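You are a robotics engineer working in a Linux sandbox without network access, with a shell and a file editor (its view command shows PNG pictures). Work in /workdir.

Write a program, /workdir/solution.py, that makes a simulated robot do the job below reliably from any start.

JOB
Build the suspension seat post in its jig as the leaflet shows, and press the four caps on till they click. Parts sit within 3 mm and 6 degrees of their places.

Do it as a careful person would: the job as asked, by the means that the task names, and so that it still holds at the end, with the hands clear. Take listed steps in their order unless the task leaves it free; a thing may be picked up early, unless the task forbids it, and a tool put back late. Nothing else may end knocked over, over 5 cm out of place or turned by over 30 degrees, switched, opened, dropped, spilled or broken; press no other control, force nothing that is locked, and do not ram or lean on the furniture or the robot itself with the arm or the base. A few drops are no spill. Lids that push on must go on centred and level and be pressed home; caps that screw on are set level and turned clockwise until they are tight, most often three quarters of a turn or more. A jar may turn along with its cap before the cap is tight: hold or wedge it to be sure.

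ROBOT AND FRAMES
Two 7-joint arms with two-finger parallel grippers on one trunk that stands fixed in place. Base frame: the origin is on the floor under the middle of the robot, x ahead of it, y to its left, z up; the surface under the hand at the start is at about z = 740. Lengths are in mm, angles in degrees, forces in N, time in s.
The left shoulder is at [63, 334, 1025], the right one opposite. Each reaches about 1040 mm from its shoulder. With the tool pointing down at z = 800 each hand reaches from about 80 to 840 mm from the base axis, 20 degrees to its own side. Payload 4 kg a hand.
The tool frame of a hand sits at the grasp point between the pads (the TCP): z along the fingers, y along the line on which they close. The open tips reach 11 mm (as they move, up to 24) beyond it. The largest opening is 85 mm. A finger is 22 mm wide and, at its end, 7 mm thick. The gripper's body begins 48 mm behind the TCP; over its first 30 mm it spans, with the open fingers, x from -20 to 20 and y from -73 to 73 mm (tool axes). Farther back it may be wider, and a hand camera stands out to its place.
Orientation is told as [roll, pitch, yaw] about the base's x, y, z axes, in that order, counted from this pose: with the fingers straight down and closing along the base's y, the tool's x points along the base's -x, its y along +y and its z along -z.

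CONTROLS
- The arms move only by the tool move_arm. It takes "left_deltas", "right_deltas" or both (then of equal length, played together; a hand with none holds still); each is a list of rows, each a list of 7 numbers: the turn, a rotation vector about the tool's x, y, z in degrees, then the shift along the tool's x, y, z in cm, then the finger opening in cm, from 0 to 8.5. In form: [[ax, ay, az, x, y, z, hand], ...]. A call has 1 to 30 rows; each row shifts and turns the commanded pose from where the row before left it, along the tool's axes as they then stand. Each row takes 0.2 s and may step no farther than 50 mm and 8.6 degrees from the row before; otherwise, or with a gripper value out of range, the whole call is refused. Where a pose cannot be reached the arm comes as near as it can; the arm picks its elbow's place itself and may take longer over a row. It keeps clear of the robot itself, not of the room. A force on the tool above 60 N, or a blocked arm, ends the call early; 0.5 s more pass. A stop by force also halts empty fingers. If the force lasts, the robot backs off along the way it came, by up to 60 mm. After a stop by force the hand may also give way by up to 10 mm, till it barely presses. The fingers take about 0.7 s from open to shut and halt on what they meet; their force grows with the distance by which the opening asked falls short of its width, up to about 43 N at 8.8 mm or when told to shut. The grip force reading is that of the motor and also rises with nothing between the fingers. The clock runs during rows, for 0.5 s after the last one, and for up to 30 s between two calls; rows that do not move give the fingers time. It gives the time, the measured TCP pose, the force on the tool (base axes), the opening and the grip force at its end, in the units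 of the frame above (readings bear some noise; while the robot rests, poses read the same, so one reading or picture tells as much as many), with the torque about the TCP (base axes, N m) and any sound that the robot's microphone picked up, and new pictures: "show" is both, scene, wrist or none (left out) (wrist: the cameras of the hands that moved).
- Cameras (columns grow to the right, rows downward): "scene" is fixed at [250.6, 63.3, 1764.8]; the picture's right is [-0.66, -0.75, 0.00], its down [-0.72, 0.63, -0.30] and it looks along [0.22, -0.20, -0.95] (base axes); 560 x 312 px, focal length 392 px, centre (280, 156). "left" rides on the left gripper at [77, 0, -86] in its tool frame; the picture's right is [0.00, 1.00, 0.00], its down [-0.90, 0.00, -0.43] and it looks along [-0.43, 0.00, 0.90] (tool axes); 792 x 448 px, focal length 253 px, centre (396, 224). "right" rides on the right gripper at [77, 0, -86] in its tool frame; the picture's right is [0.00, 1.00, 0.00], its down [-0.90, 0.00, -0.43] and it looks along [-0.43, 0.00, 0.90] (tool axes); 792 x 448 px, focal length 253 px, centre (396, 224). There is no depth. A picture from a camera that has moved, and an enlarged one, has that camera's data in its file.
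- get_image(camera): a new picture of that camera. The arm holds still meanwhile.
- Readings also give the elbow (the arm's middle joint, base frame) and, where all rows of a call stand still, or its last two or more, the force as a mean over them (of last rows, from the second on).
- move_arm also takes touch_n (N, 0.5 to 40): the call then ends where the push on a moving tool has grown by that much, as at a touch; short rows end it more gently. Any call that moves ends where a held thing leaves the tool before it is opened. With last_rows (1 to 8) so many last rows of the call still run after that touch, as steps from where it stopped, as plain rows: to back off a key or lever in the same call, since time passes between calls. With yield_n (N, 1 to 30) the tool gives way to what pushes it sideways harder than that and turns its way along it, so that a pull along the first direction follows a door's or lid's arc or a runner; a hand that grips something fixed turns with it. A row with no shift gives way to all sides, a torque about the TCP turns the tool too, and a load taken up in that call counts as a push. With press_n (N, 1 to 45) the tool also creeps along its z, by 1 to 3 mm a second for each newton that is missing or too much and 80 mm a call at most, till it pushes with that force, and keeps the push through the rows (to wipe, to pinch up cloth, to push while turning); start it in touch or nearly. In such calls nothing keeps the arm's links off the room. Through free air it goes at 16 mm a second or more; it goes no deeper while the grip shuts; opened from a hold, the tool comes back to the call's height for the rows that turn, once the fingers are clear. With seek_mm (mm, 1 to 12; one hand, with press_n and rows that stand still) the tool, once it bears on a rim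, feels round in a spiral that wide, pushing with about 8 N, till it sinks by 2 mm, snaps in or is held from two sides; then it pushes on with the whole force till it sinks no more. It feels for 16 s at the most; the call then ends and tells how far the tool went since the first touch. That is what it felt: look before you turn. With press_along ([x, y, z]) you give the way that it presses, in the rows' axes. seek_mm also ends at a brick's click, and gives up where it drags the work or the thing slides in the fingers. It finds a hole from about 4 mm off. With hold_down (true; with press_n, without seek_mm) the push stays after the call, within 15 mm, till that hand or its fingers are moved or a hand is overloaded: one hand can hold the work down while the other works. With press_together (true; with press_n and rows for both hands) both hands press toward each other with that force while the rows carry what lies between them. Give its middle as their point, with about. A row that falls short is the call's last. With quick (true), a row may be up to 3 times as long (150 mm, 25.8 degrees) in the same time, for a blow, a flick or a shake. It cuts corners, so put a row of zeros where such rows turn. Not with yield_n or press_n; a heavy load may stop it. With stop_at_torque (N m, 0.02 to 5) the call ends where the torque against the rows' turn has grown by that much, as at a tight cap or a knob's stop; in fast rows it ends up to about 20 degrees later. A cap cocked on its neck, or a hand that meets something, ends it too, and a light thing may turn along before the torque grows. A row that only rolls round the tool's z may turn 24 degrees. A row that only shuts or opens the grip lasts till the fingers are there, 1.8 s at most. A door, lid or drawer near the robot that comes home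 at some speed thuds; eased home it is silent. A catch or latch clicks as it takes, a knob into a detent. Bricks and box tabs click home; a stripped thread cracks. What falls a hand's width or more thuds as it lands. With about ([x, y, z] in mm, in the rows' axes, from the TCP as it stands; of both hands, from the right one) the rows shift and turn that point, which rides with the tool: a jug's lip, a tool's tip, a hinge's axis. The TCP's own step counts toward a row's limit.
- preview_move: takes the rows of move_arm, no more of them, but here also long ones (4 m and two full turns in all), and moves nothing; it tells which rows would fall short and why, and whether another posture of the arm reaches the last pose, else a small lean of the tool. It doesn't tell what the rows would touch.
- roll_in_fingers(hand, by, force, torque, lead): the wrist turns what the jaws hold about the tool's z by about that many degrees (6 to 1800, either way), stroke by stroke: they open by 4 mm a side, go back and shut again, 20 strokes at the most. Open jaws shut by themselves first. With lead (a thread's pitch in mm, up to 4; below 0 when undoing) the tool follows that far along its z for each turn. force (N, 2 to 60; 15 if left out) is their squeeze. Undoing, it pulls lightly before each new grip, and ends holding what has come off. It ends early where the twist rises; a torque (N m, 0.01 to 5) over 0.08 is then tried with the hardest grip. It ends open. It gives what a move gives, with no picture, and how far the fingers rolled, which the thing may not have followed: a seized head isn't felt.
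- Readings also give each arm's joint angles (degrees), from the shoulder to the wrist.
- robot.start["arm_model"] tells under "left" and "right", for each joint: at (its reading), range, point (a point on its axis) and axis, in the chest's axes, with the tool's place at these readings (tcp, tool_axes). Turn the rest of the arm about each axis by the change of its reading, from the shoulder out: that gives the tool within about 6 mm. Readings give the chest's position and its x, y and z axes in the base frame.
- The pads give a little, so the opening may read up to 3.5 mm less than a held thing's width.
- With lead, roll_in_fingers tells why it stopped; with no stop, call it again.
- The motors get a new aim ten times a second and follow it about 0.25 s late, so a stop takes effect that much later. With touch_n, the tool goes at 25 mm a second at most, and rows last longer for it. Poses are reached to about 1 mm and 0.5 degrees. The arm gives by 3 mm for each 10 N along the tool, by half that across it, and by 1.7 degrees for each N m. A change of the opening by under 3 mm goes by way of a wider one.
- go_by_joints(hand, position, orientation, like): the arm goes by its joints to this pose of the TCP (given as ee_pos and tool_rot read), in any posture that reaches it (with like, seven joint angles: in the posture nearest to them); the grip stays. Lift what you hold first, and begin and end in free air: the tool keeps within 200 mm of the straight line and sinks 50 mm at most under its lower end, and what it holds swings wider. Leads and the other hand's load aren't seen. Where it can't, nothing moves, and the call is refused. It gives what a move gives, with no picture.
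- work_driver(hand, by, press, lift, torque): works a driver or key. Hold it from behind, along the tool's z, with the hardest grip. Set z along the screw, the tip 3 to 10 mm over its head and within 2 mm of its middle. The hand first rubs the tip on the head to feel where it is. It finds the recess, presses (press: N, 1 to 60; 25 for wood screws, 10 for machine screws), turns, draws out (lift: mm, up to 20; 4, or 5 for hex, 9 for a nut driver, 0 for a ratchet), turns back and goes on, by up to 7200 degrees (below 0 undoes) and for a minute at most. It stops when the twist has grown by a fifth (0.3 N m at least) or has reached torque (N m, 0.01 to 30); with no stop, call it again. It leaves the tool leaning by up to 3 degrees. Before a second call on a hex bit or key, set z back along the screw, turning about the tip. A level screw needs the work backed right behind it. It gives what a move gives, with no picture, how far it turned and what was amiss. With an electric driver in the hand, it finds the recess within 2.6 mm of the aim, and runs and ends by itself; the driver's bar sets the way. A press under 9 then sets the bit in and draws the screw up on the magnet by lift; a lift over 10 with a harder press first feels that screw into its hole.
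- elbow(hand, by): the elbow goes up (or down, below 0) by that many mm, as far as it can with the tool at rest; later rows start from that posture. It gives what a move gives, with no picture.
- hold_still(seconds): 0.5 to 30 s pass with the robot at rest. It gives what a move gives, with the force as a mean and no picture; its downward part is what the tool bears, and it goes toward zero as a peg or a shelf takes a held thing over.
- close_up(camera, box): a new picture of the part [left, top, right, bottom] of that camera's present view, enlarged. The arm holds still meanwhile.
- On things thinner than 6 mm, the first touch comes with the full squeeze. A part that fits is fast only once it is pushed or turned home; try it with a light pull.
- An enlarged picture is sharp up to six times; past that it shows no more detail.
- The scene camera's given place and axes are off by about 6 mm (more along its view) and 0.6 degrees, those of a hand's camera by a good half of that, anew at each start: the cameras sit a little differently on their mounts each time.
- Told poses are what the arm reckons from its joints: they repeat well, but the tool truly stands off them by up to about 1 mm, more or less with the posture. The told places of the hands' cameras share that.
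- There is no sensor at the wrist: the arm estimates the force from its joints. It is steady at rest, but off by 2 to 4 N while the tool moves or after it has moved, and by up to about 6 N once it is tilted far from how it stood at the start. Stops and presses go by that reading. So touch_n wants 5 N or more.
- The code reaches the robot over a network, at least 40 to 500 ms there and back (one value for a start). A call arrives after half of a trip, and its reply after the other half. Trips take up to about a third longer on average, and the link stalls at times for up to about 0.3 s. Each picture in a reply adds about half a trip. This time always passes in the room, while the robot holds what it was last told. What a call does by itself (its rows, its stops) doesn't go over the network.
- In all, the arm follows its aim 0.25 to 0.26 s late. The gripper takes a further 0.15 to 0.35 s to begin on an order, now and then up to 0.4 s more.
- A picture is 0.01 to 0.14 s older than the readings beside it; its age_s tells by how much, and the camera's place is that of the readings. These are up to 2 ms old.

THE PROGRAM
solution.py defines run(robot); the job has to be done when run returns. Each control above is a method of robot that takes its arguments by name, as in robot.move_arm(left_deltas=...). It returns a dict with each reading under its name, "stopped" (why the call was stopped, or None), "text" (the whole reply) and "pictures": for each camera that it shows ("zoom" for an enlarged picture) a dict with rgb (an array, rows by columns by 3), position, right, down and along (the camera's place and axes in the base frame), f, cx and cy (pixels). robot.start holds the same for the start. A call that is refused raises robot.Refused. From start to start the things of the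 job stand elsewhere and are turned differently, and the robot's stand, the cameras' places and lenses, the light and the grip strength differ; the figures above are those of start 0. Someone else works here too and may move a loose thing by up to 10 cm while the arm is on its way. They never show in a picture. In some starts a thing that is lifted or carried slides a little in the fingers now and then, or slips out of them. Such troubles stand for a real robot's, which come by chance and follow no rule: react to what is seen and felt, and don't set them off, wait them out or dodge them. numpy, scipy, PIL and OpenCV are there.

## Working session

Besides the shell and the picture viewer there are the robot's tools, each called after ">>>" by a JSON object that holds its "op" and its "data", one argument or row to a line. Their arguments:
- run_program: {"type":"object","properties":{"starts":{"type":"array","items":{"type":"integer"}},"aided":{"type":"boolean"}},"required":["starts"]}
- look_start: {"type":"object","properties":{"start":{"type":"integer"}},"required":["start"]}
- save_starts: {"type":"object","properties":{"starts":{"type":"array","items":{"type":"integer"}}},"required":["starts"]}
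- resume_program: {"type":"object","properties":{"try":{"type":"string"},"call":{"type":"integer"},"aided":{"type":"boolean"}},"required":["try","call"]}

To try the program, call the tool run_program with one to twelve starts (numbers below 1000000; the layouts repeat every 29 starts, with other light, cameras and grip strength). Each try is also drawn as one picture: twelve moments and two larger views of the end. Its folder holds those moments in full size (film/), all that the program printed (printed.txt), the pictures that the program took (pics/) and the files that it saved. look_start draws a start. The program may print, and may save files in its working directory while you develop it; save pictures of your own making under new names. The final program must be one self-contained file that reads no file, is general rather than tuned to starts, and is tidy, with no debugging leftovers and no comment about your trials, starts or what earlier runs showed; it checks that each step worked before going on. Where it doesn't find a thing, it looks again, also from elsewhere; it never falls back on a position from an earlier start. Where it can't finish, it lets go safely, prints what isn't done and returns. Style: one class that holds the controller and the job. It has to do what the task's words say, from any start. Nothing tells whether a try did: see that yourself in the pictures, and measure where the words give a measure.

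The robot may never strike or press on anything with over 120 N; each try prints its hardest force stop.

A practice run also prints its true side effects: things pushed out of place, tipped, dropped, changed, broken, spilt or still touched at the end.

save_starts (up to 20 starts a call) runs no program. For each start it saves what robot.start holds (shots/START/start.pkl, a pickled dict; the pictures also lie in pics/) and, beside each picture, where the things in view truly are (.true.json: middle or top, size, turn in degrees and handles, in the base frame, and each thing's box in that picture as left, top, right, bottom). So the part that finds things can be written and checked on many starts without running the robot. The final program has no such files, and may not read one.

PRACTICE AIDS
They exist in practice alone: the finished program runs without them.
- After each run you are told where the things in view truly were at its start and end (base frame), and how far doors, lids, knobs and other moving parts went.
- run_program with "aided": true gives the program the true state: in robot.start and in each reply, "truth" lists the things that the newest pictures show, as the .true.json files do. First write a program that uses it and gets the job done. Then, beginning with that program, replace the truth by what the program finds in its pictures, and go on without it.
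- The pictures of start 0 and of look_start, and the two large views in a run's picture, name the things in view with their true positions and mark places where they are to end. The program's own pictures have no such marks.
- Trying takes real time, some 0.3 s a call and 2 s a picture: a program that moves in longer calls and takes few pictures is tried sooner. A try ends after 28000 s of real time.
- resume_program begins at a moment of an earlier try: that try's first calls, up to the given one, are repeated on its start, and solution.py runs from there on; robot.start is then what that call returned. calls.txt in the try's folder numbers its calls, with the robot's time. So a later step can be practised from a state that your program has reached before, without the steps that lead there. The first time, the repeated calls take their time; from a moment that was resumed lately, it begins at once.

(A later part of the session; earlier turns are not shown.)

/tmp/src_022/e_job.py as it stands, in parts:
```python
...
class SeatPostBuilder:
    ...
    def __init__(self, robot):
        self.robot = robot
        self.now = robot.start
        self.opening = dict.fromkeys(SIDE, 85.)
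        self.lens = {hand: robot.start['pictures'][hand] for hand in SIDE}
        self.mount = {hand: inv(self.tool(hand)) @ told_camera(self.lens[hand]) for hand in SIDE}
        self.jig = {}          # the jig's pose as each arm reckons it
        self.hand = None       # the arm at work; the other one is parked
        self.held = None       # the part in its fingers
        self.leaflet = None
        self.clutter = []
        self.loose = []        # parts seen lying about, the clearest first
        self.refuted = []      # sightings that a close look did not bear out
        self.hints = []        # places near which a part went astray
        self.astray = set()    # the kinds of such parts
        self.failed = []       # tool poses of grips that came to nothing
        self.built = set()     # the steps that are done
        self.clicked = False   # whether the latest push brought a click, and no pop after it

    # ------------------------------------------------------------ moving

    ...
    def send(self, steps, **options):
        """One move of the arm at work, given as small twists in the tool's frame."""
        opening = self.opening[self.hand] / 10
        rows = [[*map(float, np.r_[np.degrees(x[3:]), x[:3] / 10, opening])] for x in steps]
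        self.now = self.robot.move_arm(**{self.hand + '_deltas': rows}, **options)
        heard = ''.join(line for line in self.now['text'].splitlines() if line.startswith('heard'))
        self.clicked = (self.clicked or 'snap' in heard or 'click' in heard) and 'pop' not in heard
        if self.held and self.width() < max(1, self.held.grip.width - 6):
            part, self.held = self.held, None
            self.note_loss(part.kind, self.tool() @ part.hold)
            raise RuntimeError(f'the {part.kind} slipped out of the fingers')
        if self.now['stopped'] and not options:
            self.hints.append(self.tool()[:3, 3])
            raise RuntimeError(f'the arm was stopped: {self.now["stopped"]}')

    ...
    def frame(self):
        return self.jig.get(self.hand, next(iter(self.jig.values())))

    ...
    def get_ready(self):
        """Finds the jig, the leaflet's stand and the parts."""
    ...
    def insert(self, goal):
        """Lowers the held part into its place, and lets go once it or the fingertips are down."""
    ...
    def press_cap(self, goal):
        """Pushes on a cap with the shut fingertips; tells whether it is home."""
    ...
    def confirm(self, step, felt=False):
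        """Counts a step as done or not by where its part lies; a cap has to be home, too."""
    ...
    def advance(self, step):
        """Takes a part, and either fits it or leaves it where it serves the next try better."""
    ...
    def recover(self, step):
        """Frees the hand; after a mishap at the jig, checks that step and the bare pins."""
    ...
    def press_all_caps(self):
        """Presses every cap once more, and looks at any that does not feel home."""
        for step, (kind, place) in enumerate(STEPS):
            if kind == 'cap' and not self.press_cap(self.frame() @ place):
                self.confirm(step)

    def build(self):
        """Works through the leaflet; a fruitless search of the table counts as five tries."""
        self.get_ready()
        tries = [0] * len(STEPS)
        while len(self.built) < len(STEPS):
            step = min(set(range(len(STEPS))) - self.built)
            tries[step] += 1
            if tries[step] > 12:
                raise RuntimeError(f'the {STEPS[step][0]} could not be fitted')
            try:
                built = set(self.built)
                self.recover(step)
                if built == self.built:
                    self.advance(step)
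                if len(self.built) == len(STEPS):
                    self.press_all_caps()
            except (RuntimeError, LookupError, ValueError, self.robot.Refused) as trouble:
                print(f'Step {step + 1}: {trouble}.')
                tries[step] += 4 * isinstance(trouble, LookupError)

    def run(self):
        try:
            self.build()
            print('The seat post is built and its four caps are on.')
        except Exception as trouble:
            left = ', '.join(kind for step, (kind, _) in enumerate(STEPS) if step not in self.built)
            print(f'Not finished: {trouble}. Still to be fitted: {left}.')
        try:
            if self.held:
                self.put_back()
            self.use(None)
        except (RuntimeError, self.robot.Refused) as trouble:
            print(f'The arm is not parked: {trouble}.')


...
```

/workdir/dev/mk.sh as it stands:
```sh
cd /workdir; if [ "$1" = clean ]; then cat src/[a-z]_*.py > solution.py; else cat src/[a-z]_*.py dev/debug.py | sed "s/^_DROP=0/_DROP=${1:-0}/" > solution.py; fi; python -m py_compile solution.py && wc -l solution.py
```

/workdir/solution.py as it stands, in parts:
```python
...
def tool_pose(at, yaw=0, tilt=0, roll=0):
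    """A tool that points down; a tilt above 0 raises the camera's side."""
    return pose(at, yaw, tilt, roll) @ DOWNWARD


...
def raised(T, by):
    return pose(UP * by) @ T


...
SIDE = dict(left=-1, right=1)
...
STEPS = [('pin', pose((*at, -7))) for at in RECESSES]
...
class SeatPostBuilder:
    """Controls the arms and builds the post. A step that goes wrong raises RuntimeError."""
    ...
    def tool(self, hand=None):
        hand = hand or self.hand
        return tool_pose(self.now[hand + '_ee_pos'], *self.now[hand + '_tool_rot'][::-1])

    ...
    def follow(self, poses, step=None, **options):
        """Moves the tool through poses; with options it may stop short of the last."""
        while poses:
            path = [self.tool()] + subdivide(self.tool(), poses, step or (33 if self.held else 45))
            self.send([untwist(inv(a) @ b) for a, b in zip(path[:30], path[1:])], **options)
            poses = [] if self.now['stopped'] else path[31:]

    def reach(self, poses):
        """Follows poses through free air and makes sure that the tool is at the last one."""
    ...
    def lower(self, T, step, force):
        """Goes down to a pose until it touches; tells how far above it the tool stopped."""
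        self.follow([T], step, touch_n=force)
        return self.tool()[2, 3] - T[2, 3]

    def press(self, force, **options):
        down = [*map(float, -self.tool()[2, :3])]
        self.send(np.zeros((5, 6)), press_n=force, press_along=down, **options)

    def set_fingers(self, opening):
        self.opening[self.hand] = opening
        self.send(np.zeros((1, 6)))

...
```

View /workdir/runs/022_start412345/film.png

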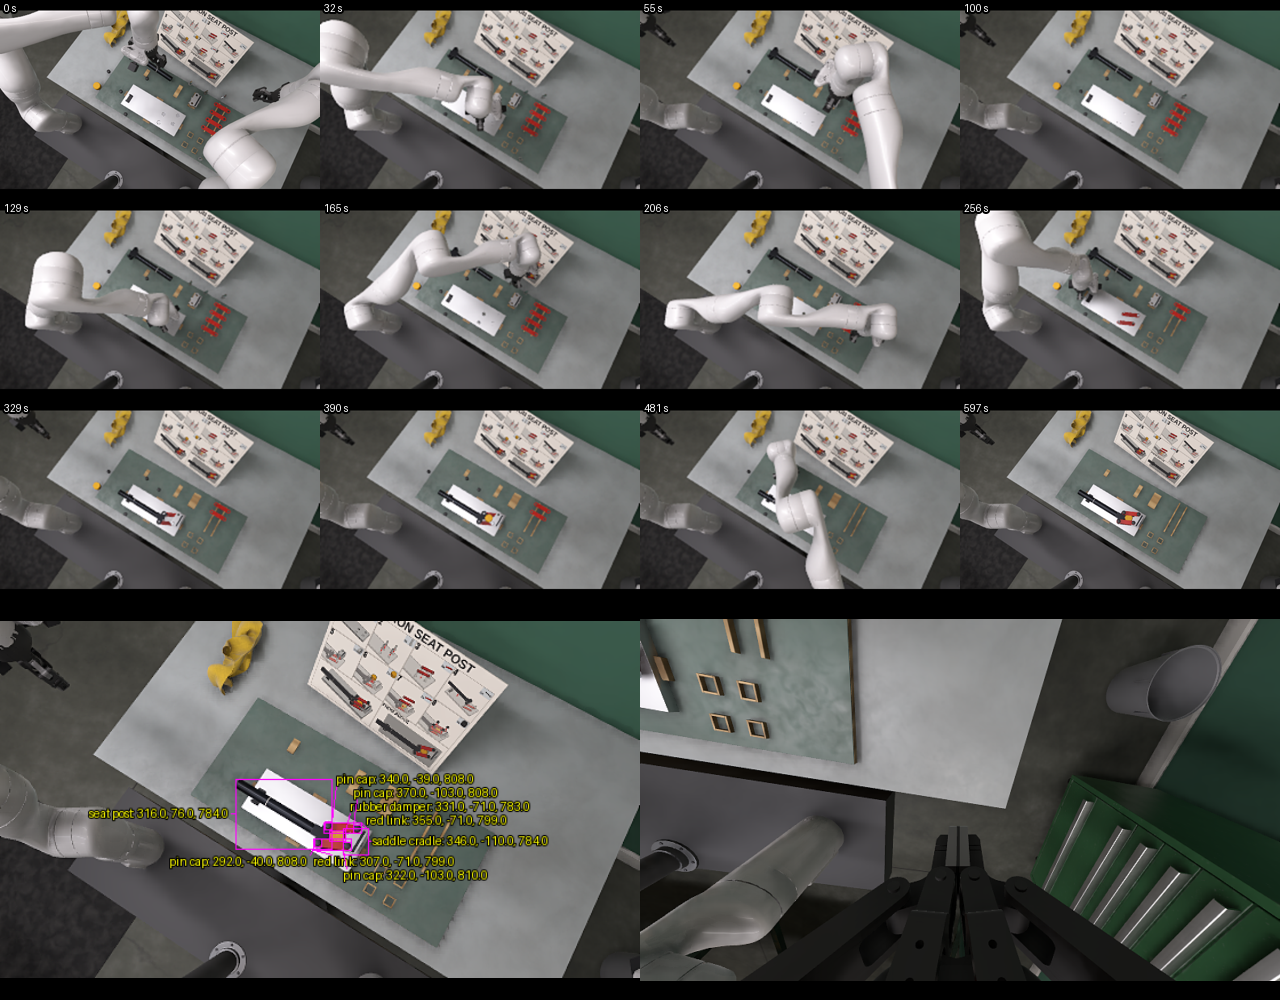

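```bash
cd /workdir && cat > dev/cap1.py <<'E'


def run(robot):
    np.set_printoptions(suppress=True, linewidth=200, precision=2)
    B = SeatPostBuilder.__new__(SeatPostBuilder)
    B.robot, B.now, B.held, B.clicked, B.hints = robot, robot.start, None, False, []
    B.hand = min(SIDE, key=lambda h: robot.start[h + '_ee_pos'][2])
    B.opening = dict.fromkeys(SIDE, 0.)
    h = B.hand
    def say(tag):
        n = B.now
        print(tag, n['time'], n[h + '_ee_pos'], n[h + '_tool_rot'], 'F', n[h + '_contact_force'], n[h + '_gripper_width'], (n['stopped'] or '')[:20], [l for l in n['text'].splitlines() if l.startswith('heard')])
    def truth():
        r = robot.get_image(camera=h)
        print('   ', [(t['name'][-3:], t['centre'], t.get('tilt')) for t in r['truth'] if t['name'] in ('pin cap', 'pivot pin')], [l for l in r['text'].splitlines() if l.startswith('heard')])
    say('start ' + h); truth()
    top = B.tool()
    for k in range(4):
        B.lower(raised(top, -21), 2, 6); say('lower')
        B.press(25); say('press')
        B.follow([raised(B.tool(), 40)]); say('raise')
        truth()
        B.reach([top])
E
cat src/[a-z]_*.py dev/cap1.py > solution.py
```

```text
(no output)
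```

>>> {"op": "resume_program", "data": {
  "try": "022_start412345",
  "call": 300,
  "aided": true
}}

```text
start 412345: the program ran to its end; ended at 605 s after 23 calls; force stops 0; side effects: none; picture: runs/023_start412345/film.png
truly, at the start (base frame, mm): pivot pin middle [546.0, -167.0, 777.0], turned -95.0 degrees; red link middle [385.0, -275.0, 763.0], turned -90.0 degrees; pivot pin middle [246.0, -301.0, 777.0], turned -57.0 degrees; red link middle [430.0, -275.0, 763.0], turned -90.0 degrees; pivot pin middle [579.0, -256.0, 765.0], turned 27.0 degrees; red link middle [475.0, -275.0, 763.0], turned -90.0 degrees; pivot pin middle [547.0, -75.0, 777.0], turned 97.0 degrees; red link middle [520.0, -275.0, 763.0], turned -90.0 degrees; seat post middle [525.0, 154.0, 766.0], turned 86.0 degrees; saddle cradle middle [480.0, -140.0, 773.0], turned 90.0 degrees; rubber damper middle [285.0, 335.0, 752.0], turned 117.0 degrees; pin cap middle [239.0, 125.0, 758.0], turned 133.0 degrees; pin cap middle [384.0, 332.0, 746.0], turned 144.0 degrees; pin cap middle [325.0, 211.0, 758.0], turned -97.0 degrees; pin cap middle [455.0, 133.0, 758.0], turned 25.0 degrees; post jig middle [330.0, 18.0, 768.0], turned -90.0 degrees
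truly, at the end (base frame, mm): pivot pin middle [370.0, -103.0, 784.0], turned -110.0 degrees; red link middle [306.0, -72.0, 769.0], turned -65.0 degrees; red link middle [354.0, -71.0, 769.0], turned -65.0 degrees; pivot pin middle [340.0, -39.0, 784.0], turned 72.0 degrees; red link middle [355.0, -71.0, 799.0], turned -65.0 degrees; pivot pin middle [322.0, -104.0, 784.0], turned 82.0 degrees; red link middle [307.0, -71.0, 799.0], turned -65.0 degrees; seat post middle [316.0, 76.0, 784.0], turned -90.0 degrees; saddle cradle middle [346.0, -110.0, 784.0], turned 90.0 degrees; rubber damper middle [331.0, -71.0, 783.0], turned 116.0 degrees; pin cap middle [370.0, -103.0, 808.0], turned 11.0 degrees; pin cap middle [322.0, -103.0, 810.0], turned 175.0 degrees; pin cap middle [292.0, -40.0, 808.0], turned -95.0 degrees; pin cap middle [340.0, -39.0, 808.0], turned 24.0 degrees; post work board middle [390.0, -50.0, 750.0], turned -90.0 degrees; post jig middle [330.0, 18.0, 768.0], turned -90.0 degrees
0, -104.0, 784.0], 0), ('pin', [292.0, -40.0, 784.0], 0), ('pin', [340.0, -39.0, 784.0], 0), ('pin', [322.0, -104.0, 784.0], 0), ('cap', [369.0, -104.0, 808.0], 0), ('cap', [322.0, -103.0, 810.0], 0), ('cap', [292.0, -40.0, 808.0], 0), ('cap', [340.0, -39.0, 808.0], 0)] []
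lower 581.0 [320.9, -102.7, 839.9] [0.0, 0.1, -134.6] F [0.0, 0.7, 1.8] 0.0 stopped in row 11 (r []
press 582.6 [321.4, -102.0, 839.1] [0.0, 0.4, -134.6] F [-2.3, -1.7, 26.4] 0.0  []
raise 583.4 [320.5, -103.6, 868.9] [0.0, 0.1, -134.7] F [-0.4, 2.1, -0.9] 0.0  []
    [('pin', [369.0, -104.0, 784.0], 0), ('pin', [292.0, -40.0, 784.0], 0), ('pin', [340.0, -39.0, 784.0], 0), ('pin', [322.0, -104.0, 784.0], 0), ('cap', [369.0, -104.0, 808.0], 0), ('cap', [322.0, -103.0, 810.0], 0), ('cap', [292.0, -40.0, 808.0], 0), ('cap', [340.0, -39.0, 808.0], 0)] []
lower 587.2 [320.6, -103.1, 839.8] [0.0, -0.1, -134.6] F [-0.3, 0.8, 1.3] 0.0 stopped in row 11 (r []
press 588.9 [321.8, -102.2, 839.3] [0.0, 0.2, -134.6] F [-3.7, -1.5, 26.6] 0.0  []
raise 589.7 [320.5, -102.9, 868.5] [0.0, 0.3, -134.6] F [0.8, 1.9, 0.0] 0.0  []
    [('pin', [369.0, -103.0, 784.0], 0), ('pin', [292.0, -40.0, 784.0], 0), ('pin', [340.0, -39.0, 784.0], 0), ('pin', [322.0, -104.0, 784.0], 0), ('cap', [369.0, -103.0, 808.0], 0), ('cap', [322.0, -103.0, 810.0], 0), ('cap', [292.0, -40.0, 808.0], 0), ('cap', [340.0, -39.0, 808.0], 0)] []
lower 594.3 [320.9, -102.4, 839.7] [0.0, 0.2, -134.6] F [0.0, 2.2, 0.6] 0.0 stopped in row 11 (r []
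press 595.9 [321.8, -101.9, 839.1] [0.0, 0.4, -134.6] F [-2.3, 0.3, 25.3] 0.0  []
raise 596.7 [320.3, -102.7, 868.6] [0.0, 0.3, -134.6] F [-0.4, 0.8, 0.1] 0.0  []
    [('pin', [369.0, -103.0, 784.0], 0), ('pin', [292.0, -40.0, 784.0], 0), ('pin', [340.0, -39.0, 784.0], 0), ('pin', [322.0, -104.0, 784.0], 0), ('cap', [369.0, -103.0, 808.0], 0), ('cap', [322.0, -103.0, 810.0], 0), ('cap', [292.0, -40.0, 808.0], 0), ('cap', [340.0, -39.0, 808.0], 0)] []
lower 601.3 [320.7, -103.2, 839.9] [0.0, 0.2, -134.6] F [0.1, 0.9, 0.2] 0.0 stopped in row 11 (r []
press 602.9 [321.7, -102.7, 839.3] [0.0, 0.5, -134.6] F [-3.2, -1.4, 25.6] 0.0  []
raise 603.7 [320.3, -103.8, 868.6] [-0.1, 0.4, -134.6] F [-0.1, 1.2, 0.4] 0.0  []
    [('pin', [370.0, -103.0, 784.0], 0), ('pin', [292.0, -40.0, 784.0], 0), ('pin', [340.0, -39.0, 784.0], 0), ('pin', [322.0, -104.0, 784.0], 0), ('cap', [370.0, -103.0, 808.0], 0), ('cap', [322.0, -103.0, 810.0], 0), ('cap', [292.0, -40.0, 808.0], 0), ('cap', [340.0, -39.0, 808.0], 0)] []
```

```bash
cd /workdir && head -c 1500 runs/023_start412345/printed.txt; cat > dev/cap2.py <<'E'


def run(robot):
    np.set_printoptions(suppress=True, linewidth=200, precision=2)
    B = SeatPostBuilder.__new__(SeatPostBuilder)
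    B.robot, B.now, B.held, B.clicked, B.hints = robot, robot.start, None, False, []
    B.hand = min(SIDE, key=lambda h: robot.start[h + '_ee_pos'][2])
    B.opening = dict.fromkeys(SIDE, 0.)
    h = B.hand
    def say(tag):
        n = B.now
        print(tag, n['time'], n[h + '_ee_pos'], 'F', n[h + '_contact_force'], n[h + '_gripper_width'], (n['stopped'] or '')[:20], [l for l in n['text'].splitlines() if l.startswith('heard')])
    def truth():
        r = robot.get_image(camera=h)
        print('   ', [t['centre'][2] for t in r['truth'] if t['name'] in ('pin cap', 'pivot pin')], [l for l in r['text'].splitlines() if l.startswith('heard')])
        return r
    say('start ' + h); r = truth()
    print([t for t in r['truth'] if t['name'] == 'pin cap'][:2])
    top = B.tool()
    robot.close_up(camera=h, box=[330, 150, 462, 260])
    for force in (35, 45):
        B.lower(raised(top, -21), 2, 6); say('lower')
        B.press(force); say('press')
        B.press(force); say('press')
        B.follow([raised(B.tool(), 40)]); say('raise')
        truth()
        B.reach([top])
    B.set_fingers(32)
    B.reach([tool_pose((322, -103.3, 832), 115)if 0 else raised(top, -27)]); say('down')
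    B.set_fingers(0); say('grip')
    for k in range(4):
        B.follow([raised(B.tool(), 2)], 1); say('pull'); truth()
E
cat src/[a-z]_*.py dev/cap2.py > solution.py
```

```text
start right 578.1 [320.7, -103.3, 856.9] [-0.1, 0.1, -134.6] F [0.9, 1.1, 0.1] 0.0  []
    [('pin', [369.0, -104.0, 784.0], 0), ('pin', [292.0, -40.0, 784.0], 0), ('pin', [340.0, -39.0, 784.0], 0), ('pin', [322.0, -104.0, 784.0], 0), ('cap', [369.0, -104.0, 808.0], 0), ('cap', [322.0, -103.0, 810.0], 0), ('cap', [292.0, -40.0, 808.0], 0), ('cap', [340.0, -39.0, 808.0], 0)] []
lower 581.0 [320.9, -102.7, 839.9] [0.0, 0.1, -134.6] F [0.0, 0.7, 1.8] 0.0 stopped in row 11 (r []
press 582.6 [321.4, -102.0, 839.1] [0.0, 0.4, -134.6] F [-2.3, -1.7, 26.4] 0.0  []
raise 583.4 [320.5, -103.6, 868.9] [0.0, 0.1, -134.7] F [-0.4, 2.1, -0.9] 0.0  []
    [('pin', [369.0, -104.0, 784.0], 0), ('pin', [292.0, -40.0, 784.0], 0), ('pin', [340.0, -39.0, 784.0], 0), ('pin', [322.0, -104.0, 784.0], 0), ('cap', [369.0, -104.0, 808.0], 0), ('cap', [322.0, -103.0, 810.0], 0), ('cap', [292.0, -40.0, 808.0], 0), ('cap', [340.0, -39.0, 808.0], 0)] []
lower 587.2 [320.6, -103.1, 839.8] [0.0, -0.1, -134.6] F [-0.3, 0.8, 1.3] 0.0 stopped in row 11 (r []
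press 588.9 [321.8, -102.2, 839.3] [0.0, 0.2, -134.6] F [-3.7, -1.5, 26.6] 0.0  []
raise 589.7 [320.5, -102.9, 868.5] [0.0, 0.3, -134.6] F [0.8, 1.9, 0.0] 0.0  []
    [('pin', [369.0, -103.0, 784.0], 0), ('pin', [292.0, -40.0, 784.0], 0), ('pin', [340.0, -39.0, 784.0], 0), ('pin', [322.0, -104.0, 784.0], 0), ('cap', [369.0, -103.0, 808.0], 0), ('cap', [322.0, -103.0, 810.0], 0), ('cap', [292.0, -40.0, 808.0], 0), ('cap', [340.0, -39.0, 808.0], 0)] []
lower 5
```

>>> {"op": "resume_program", "data": {
  "try": "022_start412345",
  "call": 300,
  "aided": true
}}

```text
start 412345: the program ran to its end; ended at 603 s after 27 calls; force stops 0; side effects: post cap1 is still touched; picture: runs/024_start412345/film.png
truly, at the start (base frame, mm): pivot pin middle [546.0, -167.0, 777.0], turned -95.0 degrees; red link middle [385.0, -275.0, 763.0], turned -90.0 degrees; pivot pin middle [246.0, -301.0, 777.0], turned -57.0 degrees; red link middle [430.0, -275.0, 763.0], turned -90.0 degrees; pivot pin middle [579.0, -256.0, 765.0], turned 27.0 degrees; red link middle [475.0, -275.0, 763.0], turned -90.0 degrees; pivot pin middle [547.0, -75.0, 777.0], turned 97.0 degrees; red link middle [520.0, -275.0, 763.0], turned -90.0 degrees; seat post middle [525.0, 154.0, 766.0], turned 86.0 degrees; saddle cradle middle [480.0, -140.0, 773.0], turned 90.0 degrees; rubber damper middle [285.0, 335.0, 752.0], turned 117.0 degrees; pin cap middle [239.0, 125.0, 758.0], turned 133.0 degrees; pin cap middle [384.0, 332.0, 746.0], turned 144.0 degrees; pin cap middle [325.0, 211.0, 758.0], turned -97.0 degrees; pin cap middle [455.0, 133.0, 758.0], turned 25.0 degrees; post jig middle [330.0, 18.0, 768.0], turned -90.0 degrees
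truly, at the end (base frame, mm): red link middle [306.0, -72.0, 774.0], turned -65.0 degrees; red link middle [354.0, -72.0, 772.0], turned -65.0 degrees; red link middle [355.0, -71.0, 802.0], turned -65.0 degrees; red link middle [307.0, -70.0, 805.0], turned -65.0 degrees; seat post middle [316.0, 77.0, 785.0], turned -90.0 degrees; saddle cradle middle [345.0, -110.0, 789.0], turned 90.0 degrees; rubber damper middle [331.0, -71.0, 788.0], turned 117.0 degrees; pin cap middle [370.0, -102.0, 812.0], turned 11.0 degrees; pin cap middle [322.0, -102.0, 816.0], turned 175.0 degrees; pin cap middle [292.0, -38.0, 812.0], turned -95.0 degrees; pin cap middle [341.0, -38.0, 811.0], turned 24.0 degrees; post work board middle [390.0, -50.0, 750.0], turned -90.0 degrees; post jig middle [330.0, 18.0, 768.0], turned -90.0 degrees; post leaflet middle [727.0, -2.0, 873.0], turned -97.0 degrees
start right 578.1 [320.7, -103.3, 856.9] F [0.9, 1.1, 0.1] 0.0  []
    [808.0, 810.0, 808.0, 808.0] []
[{'name': 'pin cap', 'centre': [369.0, -104.0, 808.0], 'size': [18.0, 18.0, 13.0], 'yaw': 11.0, 'tilt': 0, 'foot_top_z': [802.0, 815.0]}, {'name': 'pin cap', 'centre': [322.0, -103.0, 810.0], 'size': [18.0, 18.0, 13.0], 'yaw': 175.0, 'tilt': 0, 'foot_top_z': [803.0, 816.0]}]
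lower 581.3 [320.9, -102.6, 839.9] F [0.3, 0.6, 1.4] 0.0 stopped in row 11 (r []
press 582.9 [322.0, -102.0, 839.0] F [-3.5, -2.1, 35.3] 0.0  []
press 584.5 [322.0, -102.0, 839.0] F [-3.3, -2.0, 34.9] 0.0  []
raise 585.2 [320.8, -102.8, 864.8] F [-0.5, 2.0, -0.3] 0.0  []
    [808.0, 810.0, 808.0, 808.0] []
lower 589.8 [320.4, -103.1, 839.9] F [-0.6, 0.5, 1.1] 0.0 stopped in row 11 (r []
press 591.4 [321.4, -101.7, 839.3] F [-5.6, -4.0, 44.6] 0.0  []
press 593.0 [321.5, -101.6, 839.3] F [-5.5, -3.8, 44.5] 0.0  []
raise 593.8 [320.1, -103.3, 859.1] F [0.1, 1.2, 0.1] 0.0  []
    [808.0, 810.0, 808.0, 808.0] []
down 597.6 [321.3, -102.8, 830.4] F [-0.8, 0.1, 0.0] 32.0  []
grip 598.8 [321.2, -102.9, 830.4] F [-0.7, 0.2, 0.2] 18.0  []
pull 599.8 [320.9, -103.3, 831.3] F [-1.1, 0.5, -2.8] 18.0  []
    [808.0, 811.0, 808.0, 808.0] []
pull 600.9 [321.2, -103.0, 832.7] F [-0.4, 0.6, -5.8] 18.0  []
    [809.0, 812.0, 809.0, 808.0] []
pull 602.0 [321.3, -102.6, 834.9] F [-0.1, 1.0, -6.8] 18.0  []
    [810.0, 814.0, 811.0, 810.0] []
pull 603.2 [321.6, -102.8, 836.8] F [0.1, 0.7, -6.9] 18.0  []
    [812.0, 816.0, 812.0, 811.0] []
```

```bash
cd /workdir && cat runs/024_start412345/printed.txt
```

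```text
start right 578.1 [320.7, -103.3, 856.9] F [0.9, 1.1, 0.1] 0.0  []
    [808.0, 810.0, 808.0, 808.0] []
[{'name': 'pin cap', 'centre': [369.0, -104.0, 808.0], 'size': [18.0, 18.0, 13.0], 'yaw': 11.0, 'tilt': 0, 'foot_top_z': [802.0, 815.0]}, {'name': 'pin cap', 'centre': [322.0, -103.0, 810.0], 'size': [18.0, 18.0, 13.0], 'yaw': 175.0, 'tilt': 0, 'foot_top_z': [803.0, 816.0]}]
lower 581.3 [320.9, -102.6, 839.9] F [0.3, 0.6, 1.4] 0.0 stopped in row 11 (r []
press 582.9 [322.0, -102.0, 839.0] F [-3.5, -2.1, 35.3] 0.0  []
press 584.5 [322.0, -102.0, 839.0] F [-3.3, -2.0, 34.9] 0.0  []
raise 585.2 [320.8, -102.8, 864.8] F [-0.5, 2.0, -0.3] 0.0  []
    [808.0, 810.0, 808.0, 808.0] []
lower 589.8 [320.4, -103.1, 839.9] F [-0.6, 0.5, 1.1] 0.0 stopped in row 11 (r []
press 591.4 [321.4, -101.7, 839.3] F [-5.6, -4.0, 44.6] 0.0  []
press 593.0 [321.5, -101.6, 839.3] F [-5.5, -3.8, 44.5] 0.0  []
raise 593.8 [320.1, -103.3, 859.1] F [0.1, 1.2, 0.1] 0.0  []
    [808.0, 810.0, 808.0, 808.0] []
down 597.6 [321.3, -102.8, 830.4] F [-0.8, 0.1, 0.0] 32.0  []
grip 598.8 [321.2, -102.9, 830.4] F [-0.7, 0.2, 0.2] 18.0  []
pull 599.8 [320.9, -103.3, 831.3] F [-1.1, 0.5, -2.8] 18.0  []
    [808.0, 811.0, 808.0, 808.0] []
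pull 600.9 [321.2, -103.0, 832.7] F [-0.4, 0.6, -5.8] 18.0  []
    [809.0, 812.0, 809.0, 808.0] []
pull 602.0 [321.3, -102.6, 834.9] F [-0.1, 1.0, -6.8] 18.0  []
    [810.0, 814.0, 811.0, 810.0] []
pull 603.2 [321.6, -102.8, 836.8] F [0.1, 0.7, -6.9] 18.0  []
    [812.0, 816.0, 812.0, 811.0] []
```

```bash
cd /workdir && cat > dev/cap3.py <<'E'


def run(robot):
    np.set_printoptions(suppress=True, linewidth=200, precision=2)
    B = SeatPostBuilder.__new__(SeatPostBuilder)
    B.robot, B.now, B.held, B.clicked, B.hints = robot, robot.start, None, False, []
    B.hand = min(SIDE, key=lambda h: robot.start[h + '_ee_pos'][2])
    B.opening = dict.fromkeys(SIDE, 0.)
    h = B.hand
    def say(tag):
        n = B.now
        print(tag, n['time'], n[h + '_ee_pos'], 'F', n[h + '_contact_force'], n[h + '_gripper_width'], (n['stopped'] or '')[:20], [l for l in n['text'].splitlines() if l.startswith('heard')])
    def truth():
        r = robot.get_image(camera=h)
        print('   ', [t['centre'][2] for t in r['truth'] if t['name'] in ('pin cap', 'pivot pin')], [l for l in r['text'].splitlines() if l.startswith('heard')])
        return r
    say('start ' + h); r = truth()
    print([(t['centre'], t['tilt'], t['foot_top_z']) for t in r['truth'] if t['name'] == 'pin cap'])
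    yaw = B.yaw()
    B.reach([tool_pose((341.7, 10.5, 870), yaw)])
    B.set_fingers(32)
    B.reach([tool_pose((341.7, 10.5, 830.5), yaw)]); say('down')
    B.set_fingers(0); say('grip')
    for k in range(4):
        B.follow([raised(B.tool(), 2)], 1); say('pull'); truth()
E
cat src/[a-z]_*.py dev/cap3.py > solution.py
```

```text
(no output)
```

>>> {"op": "resume_program", "data": {
  "try": "022_start377038",
  "call": 290,
  "aided": true
}}

```text
start 377038: the program ran to its end; ended at 564 s after 15 calls; force stops 0; side effects: post cap2 is still touched; picture: runs/025_start377038/film.png
truly, at the start (base frame, mm): pivot pin middle [357.0, -233.0, 777.0], turned -82.0 degrees; red link middle [435.0, -225.0, 763.0], turned -90.0 degrees; pivot pin middle [596.0, -261.0, 761.0], turned 117.0 degrees; red link middle [480.0, -225.0, 763.0], turned -90.0 degrees; pivot pin middle [352.0, -304.0, 777.0], turned 138.0 degrees; red link middle [525.0, -225.0, 763.0], turned -90.0 degrees; pivot pin middle [297.0, -282.0, 777.0], turned 73.0 degrees; red link middle [570.0, -225.0, 763.0], turned -92.0 degrees; seat post middle [530.0, 125.0, 773.0], turned -90.0 degrees; saddle cradle middle [530.0, -90.0, 773.0], turned 90.0 degrees; rubber damper middle [576.0, 309.0, 764.0], turned -176.0 degrees; pin cap middle [287.0, 351.0, 758.0], turned -170.0 degrees; pin cap middle [287.0, 20.0, 758.0], turned -52.0 degrees; pin cap middle [638.0, 162.0, 746.0], turned -95.0 degrees; pin cap middle [463.0, 344.0, 758.0], turned 84.0 degrees; post jig middle [380.0, 68.0, 768.0], turned -90.0 degrees
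truly, at the end (base frame, mm): pivot pin middle [372.0, -54.0, 787.0], turned -66.0 degrees; red link middle [356.0, -21.0, 773.0], turned -65.0 degrees; pivot pin middle [420.0, -53.0, 785.0], turned -150.0 degrees; red link middle [404.0, -22.0, 770.0], turned -65.0 degrees; pivot pin middle [390.0, 10.0, 786.0], turned 153.0 degrees; red link middle [406.0, -21.0, 800.0], turned -65.0 degrees; pivot pin middle [342.0, 11.0, 790.0], turned 89.0 degrees; red link middle [358.0, -21.0, 804.0], turned -64.0 degrees; seat post middle [366.0, 126.0, 786.0], turned -90.0 degrees; saddle cradle middle [397.0, -60.0, 785.0], turned 90.0 degrees; rubber damper middle [381.0, -22.0, 786.0], turned 79.0 degrees; pin cap middle [421.0, -53.0, 809.0], turned 159.0 degrees; pin cap middle [374.0, -54.0, 811.0], turned -141.0 degrees; pin cap middle [343.0, 11.0, 815.0], turned -124.0 degrees; pin cap middle [391.0, 11.0, 810.0], turned 35.0 degrees; post jig middle [380.0, 68.0, 768.0], turned -90.0 degrees
start right 552.4 [419.3, -53.5, 864.9] F [-0.5, -1.9, -2.2] 0.0  []
    [784.0, 784.0, 784.0, 784.0, 808.0, 808.0, 810.0, 808.0] []
[([420.0, -54.0, 808.0], 0, [802.0, 815.0]), ([372.0, -54.0, 808.0], 0, [802.0, 815.0]), ([342.0, 11.0, 810.0], 0, [803.0, 816.0]), ([390.0, 10.0, 808.0], 0, [802.0, 815.0])]
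down 557.5 [341.3, 11.2, 831.5] F [0.1, 0.4, -1.6] 31.9  []
grip 558.7 [341.5, 11.1, 831.7] F [-0.1, -2.5, -2.7] 17.9  []
pull 559.9 [341.4, 11.1, 831.9] F [-0.3, -1.6, -4.3] 17.9  []
    [784.0, 784.0, 784.0, 785.0, 808.0, 808.0, 810.0, 808.0] []
pull 561.2 [341.3, 10.9, 834.0] F [-1.3, -1.0, -6.1] 17.9  []
    [784.0, 784.0, 784.0, 787.0, 808.0, 809.0, 812.0, 809.0] []
pull 562.6 [341.8, 10.8, 835.8] F [1.0, -1.7, -6.5] 17.9  []
    [786.0, 784.0, 785.0, 789.0, 809.0, 810.0, 814.0, 810.0] []
pull 563.9 [342.3, 10.7, 837.4] F [2.8, -0.2, -8.1] 17.9  []
    [787.0, 785.0, 786.0, 790.0, 809.0, 811.0, 815.0, 810.0] []
```

```bash
cd /workdir && cp /tmp/solution_022.py solution.py; grep -h "heard" runs/0{17,18,20}_*/log.txt | grep -o "heard: [^']*" | sort | uniq -c; sed -n 120,140p runs/020_start34835/log.txt | cut -c1-200
```

```text
      2 heard: pop
    133 heard: snap
DONE step 12 cap 470.1 click pic 60 0.89  cpu 111
  plan cap [334.3 354.9 752. ] [61.8 -0.   0. ] -> left w18 cost 34 rest False pick [-178.  -12.    0.] put [135. -12.  -0.]
  inspect cap pic 62 0.98 [334.  355.1 752. ] [155.6  -0.    0. ] 
  plan cap [334.  355.1 752. ] [ 0. -0.  0.] -> left w18 cost 36 rest False pick [-165.  -12.    0.] put [150. -12.   0.]
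     mv 492.0 {'touch_n': 8} [337.9, 355.6, 777.4] F [0.7, -0.2, 0.7] w 30.7  
  took 493.3 18.1 [ 1.5  0.  26.2] [180. -12. 180.]
  held cap pic 63 0.69 shift [-1.  -0.3 -0. ] turn [ 0. -0. -0.]  prior 
     mv 503.1 {'touch_n': 7} [425.3, -5.6, 827.3] F [0.8, -0.9, -1.2] w 18.1 stopped in row 6 (left hand): the force on the tool changed  ['heard: snap']
     mv 504.7 {'press_n': 25} [427.4, -6.8, 824.2] F [-2.2, 3.0, 23.0] w 18.1  
     mv 506.8 {} [427.6, -6.9, 825.7] F [2.6, 0.7, 0.0] w 27.4  ['heard: pop']
     mv 513.3 {'touch_n': 6} [422.4, -4.1, 839.1] F [2.1, 0.5, -0.2] w 0.0 stopped in row 11 (left hand): the force on the tool changed ['heard: snap']
     mv 514.9 {'press_n': 25} [423.7, -5.3, 838.1] F [-2.2, 3.1, 24.5] w 0.0  
  press_cap 515.8 True
DONE step 13 cap 515.8 click pic 64 0.93  cpu 119
  plan cap [343.4 302.7 752. ] [39.6 -0.   0. ] -> left w18 cost 32 rest False pick [-170.  -12.    0.] put [150. -12.   0.]
  inspect cap pic 66 0.98 [343.3 302.3 752.2] [53.5 -0.   0. ] 
  plan cap [343.3 302.3 752.2] [ 0. -0.  0.] -> left w18 cost 34 rest False pick [165. -12.   0.] put [135. -12.  -0.]
     mv 534.4 {'touch_n': 8} [347.4, 300.9, 778.5] F [1.1, 0.4, 0.0] w 30.7  
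  took 535.6 17.8 [ 1.3  0.  26.3] [180. -12. 180.]
  held cap pic 67 0.72 shift [-0.9 -0.3 -0. ] turn [ 0. -0. -0.]  prior 
     mv 545.7 {'touch_n': 7} [472.9, -6.8, 827.3] F [1.0, 0.3, 2.0] w 17.8 stopped in row 7 (left hand): the force on the tool changed  ['heard: snap']
```

```bash
cd /workdir && python - <<'E'
import sys; sys.path.insert(0,'dev')
f='src/e_job.py'
s=open(f).read()
def sub(a,b):
    global s
    assert s.count(a)==1,(a,s.count(a))
    s=s.replace(a,b)
sub("""        self.clicked = False   # whether the latest push brought a click, and no pop after it
""","""        self.clicked = False   # whether the latest push brought a click, and no pop after it
        self.popped = False    # whether a cap was heard to come loose during the last presses
""")
sub("""and 'pop' not in heard
""","""and 'pop' not in heard
        self.popped = self.popped or 'pop' in heard
""")
sub('''        """Presses every cap once more, and looks at any that does not feel home."""
        for step, (kind, place) in enumerate(STEPS):
            if kind == 'cap' and not self.press_cap(self.frame() @ place):
                self.confirm(step)
''','''        """Presses every cap once more; tells whether all are home and none has popped."""
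        self.popped = False
        home = [self.press_cap(self.frame() @ place) or self.confirm(step)
                for step, (kind, place) in enumerate(STEPS) if kind == 'cap']
        return all(home) and not self.popped
''')
sub('''        """Works through the leaflet; a fruitless search of the table counts as five tries."""
        self.get_ready()
        tries = [0] * len(STEPS)
        while len(self.built) < len(STEPS):
            step = min(set(range(len(STEPS))) - self.built)
            tries[step] += 1
            if tries[step] > 12:
                raise RuntimeError(f'the {STEPS[step][0]} could not be fitted')
            try:
                built = set(self.built)
                self.recover(step)
                if built == self.built:
                    self.advance(step)
                if len(self.built) == len(STEPS):
                    self.press_all_caps()
''','''        """Works through the leaflet, then makes sure of the caps.

        Each step has twelve tries; a fruitless search of the table counts as five.
        """
        self.get_ready()
        tries, finished = [0] * (len(STEPS) + 1), False
        while not finished:
            step = min(set(range(len(tries))) - self.built)
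            tries[step] += 1
            if tries[step] > 12:
                raise RuntimeError(f'step {step + 1} keeps failing')
            try:
                if step == len(STEPS):
                    finished = self.press_all_caps()
                    continue
                built = set(self.built)
                self.recover(step)
                if built == self.built:
                    self.advance(step)
''')
sub('''            print(f'Not finished: {trouble}. Still to be fitted: {left}.')
''','''            print(f'Not finished: {trouble}. Not done: {left or "the last press on the caps"}.')
''')
open(f,'w').write(s)
E
awk 'length>100{print FILENAME": "FNR}' src/*.py; sh dev/mk.sh clean; cd dev; cat > t7.py <<'E'
from lib import *
import types
def trial(pops=0,raises=0,lost=0):
    B=SeatPostBuilder.__new__(SeatPostBuilder); log=[]; n=dict(p=pops,r=raises,l=lost)
    B.built=set(); B.held=None; B.robot=types.SimpleNamespace(Refused=KeyError); B.popped=False
    B.get_ready=lambda:0; B.recover=lambda s:0; B.use=lambda h:0; B.frame=lambda:np.eye(4)
    B.advance=lambda s:(B.built.add(s),log.append(s))
    def press(goal):
        log.append('p')
        if n['r']: n['r']-=1; raise RuntimeError('the arm was stopped')
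        if n['p']: n['p']-=1; B.popped=True
        if n['l']: n['l']-=1; return False
        return True
    B.press_cap=press
    B.confirm=lambda s:(B.built.discard(s),False)[1]
    B.run(); print(dict(pops=pops,raises=raises,lost=lost),''.join(map(str,log[14:])))
trial(); trial(pops=1); trial(raises=1); trial(lost=1); trial(pops=999)
E
python t7.py; cd ..; grep -n "#" solution.py | cut -c1-130; sed -n 1,30p solution.py
```

```text
1676 solution.py
The seat post is built and its four caps are on.
{'pops': 0, 'raises': 0, 'lost': 0} 14pppp
The seat post is built and its four caps are on.
{'pops': 1, 'raises': 0, 'lost': 0} 14pppppppp
Step 16: the arm was stopped.
The seat post is built and its four caps are on.
{'pops': 0, 'raises': 1, 'lost': 0} 14ppppp
The seat post is built and its four caps are on.
{'pops': 0, 'raises': 0, 'lost': 1} 14pppp11pppp
Not finished: step 16 keeps failing. Not done: the last press on the caps.
{'pops': 999, 'raises': 0, 'lost': 0} 14pppppppppppppppppppppppppppppppppppppppppppppppp
16:# ---------------------------------------------------------------- poses
74:# ---------------------------------------------------------------- shapes
148:# The work board and what is fixed on it, in the jig's frame.
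183:# height; edges or profile as seen; convex solids; attitudes (tilt, step of yaw) in which it rests
332:# Palm, body, camera, cable box and wrist in the tool's frame.
340:# ---------------------------------------------------------------- pictures
571:# ---------------------------------------------------------------- the ground
611:# ---------------------------------------------------------------- finding things
791:            if kind == 'pin' and 0 < score < .45:  # a faint pin still fills its outline with edges
812:# ---------------------------------------------------------------- the arms
905:# ---------------------------------------------------------------- grips
933:# A part is fitted with the first of its grips; the others serve to free it or turn it over.
948:# The tilts with which a part may be left on the board between two grips; a link then falls flat.
952:# The leaflet's steps: each part's place in the jig's frame.
1089:# ---------------------------------------------------------------- the job
1100:        self.jig = {}          # the jig's pose as each arm reckons it
1101:        self.hand = None       # the arm at work; the other one is parked
1102:        self.held = None       # the part in its fingers
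1105:        self.loose = []        # parts seen lying about, the clearest first
1106:        self.refuted = []      # sightings that a close look did not bear out
1107:        self.hints = []        # places near which a part went astray
1108:        self.astray = set()    # the kinds of such parts
1109:        self.failed = []       # tool poses of grips that came to nothing
1110:        self.built = set()     # the steps that are done
1111:        self.clicked = False   # whether the latest push brought a click, and no pop after it
1112:        self.popped = False    # whether a cap was heard to come loose during the last presses
1114:    # ------------------------------------------------------------ moving
1219:    # ------------------------------------------------------------ what is where
1261:    # ------------------------------------------------------------ looking
1466:    # ------------------------------------------------------------ handling
"""Builds the suspension seat post in its jig with two arms.

Poses are 4 x 4 matrices in the base frame; lengths are in mm, angles in degrees.
The jig's frame has its origin on the plate, amid the four recesses, and y toward the rest.
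"""
from functools import cache
from itertools import product
from types import SimpleNamespace as Record

import cv2
import numpy as np
from numpy.linalg import inv, norm
from scipy.optimize import least_squares
from scipy.spatial.transform import Rotation

# ---------------------------------------------------------------- poses

UP = np.array([0., 0., 1.])
DOWNWARD = np.diag([-1., 1., -1., 1.])


def pose(at=(0, 0, 0), yaw=0, tilt=0, roll=0):
    turn = np.radians([yaw, tilt, roll])
    (a, b, c), (d, e, f) = np.cos(turn), np.sin(turn)
    return np.array([[a * b, a * e * f - d * c, a * e * c + d * f, at[0]],
                     [d * b, d * e * f + a * c, d * e * c - a * f, at[1]],
                     [-e, b * f, b * c, at[2]], [0, 0, 0, 1]])


def tool_pose(at, yaw=0, tilt=0, roll=0):
```

View /workdir/runs/022_start701883/film.png

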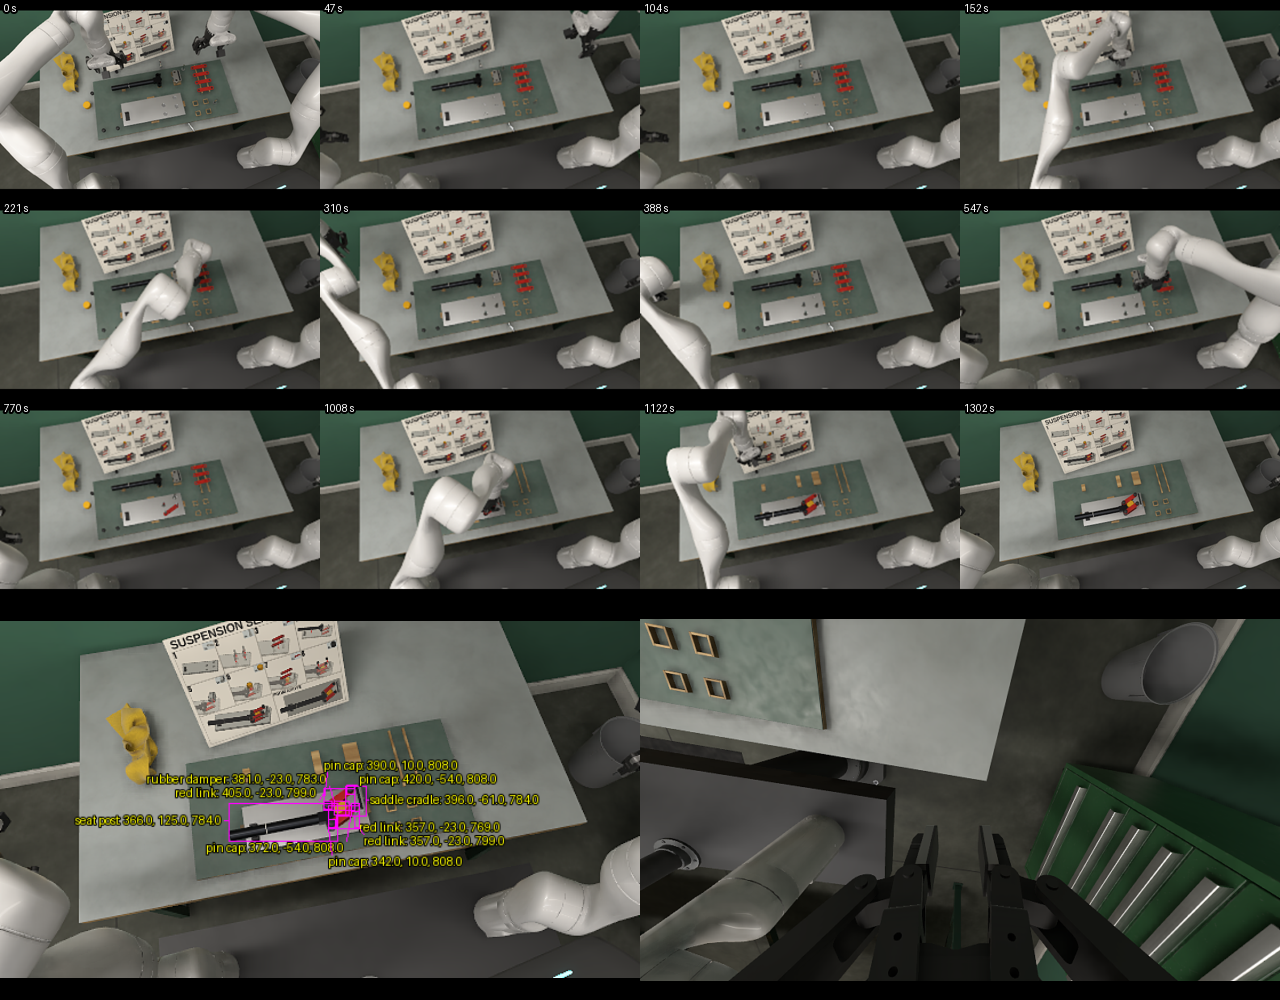

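```bash
cd /workdir && md5sum solution.py && cp solution.py /tmp/solution_026.py && rm -rf /tmp/src_026 && cp -r src /tmp/src_026 && python -c "
L=[0,1,2,3,4,5,9,12,13,17,20,27]
S=[29*(1931+2617*i)+l for i,l in enumerate(L)]; print(S,[s%29 for s in S])"; ls runs | sed 's/.*start//' | sort -n | uniq | tr '\n' ' '
```

```text
19736ddd3b2865a23f94d5d17c1f1d4e  solution.py
[55999, 131893, 207787, 283681, 359575, 435469, 511366, 587262, 663156, 739053, 814949, 890849] [0, 1, 2, 3, 4, 5, 9, 12, 13, 17, 20, 27]
0 1 2 3 4 5 6 7 8 9 10 11 12 13 14 15 16 17 20 21 22 23 25 27 29 33 37 40 41 43 45 51 52 53 54 56 57 105 106 109 110 111 113 115 120 125 127 1073 2611 4149 5687 7226 8765 10303 11844 13383 14922 16463 18005 34835 63172 91508 119843 148178 176515 204854 233188 261497 289835 318170 346515 377038 401117 412345 426618 437781 455003 476153 489991 503219 525726 549877 575298 601423 624854 655559 674417 701883 723956 761014 773533 823102 872650 922207 
```

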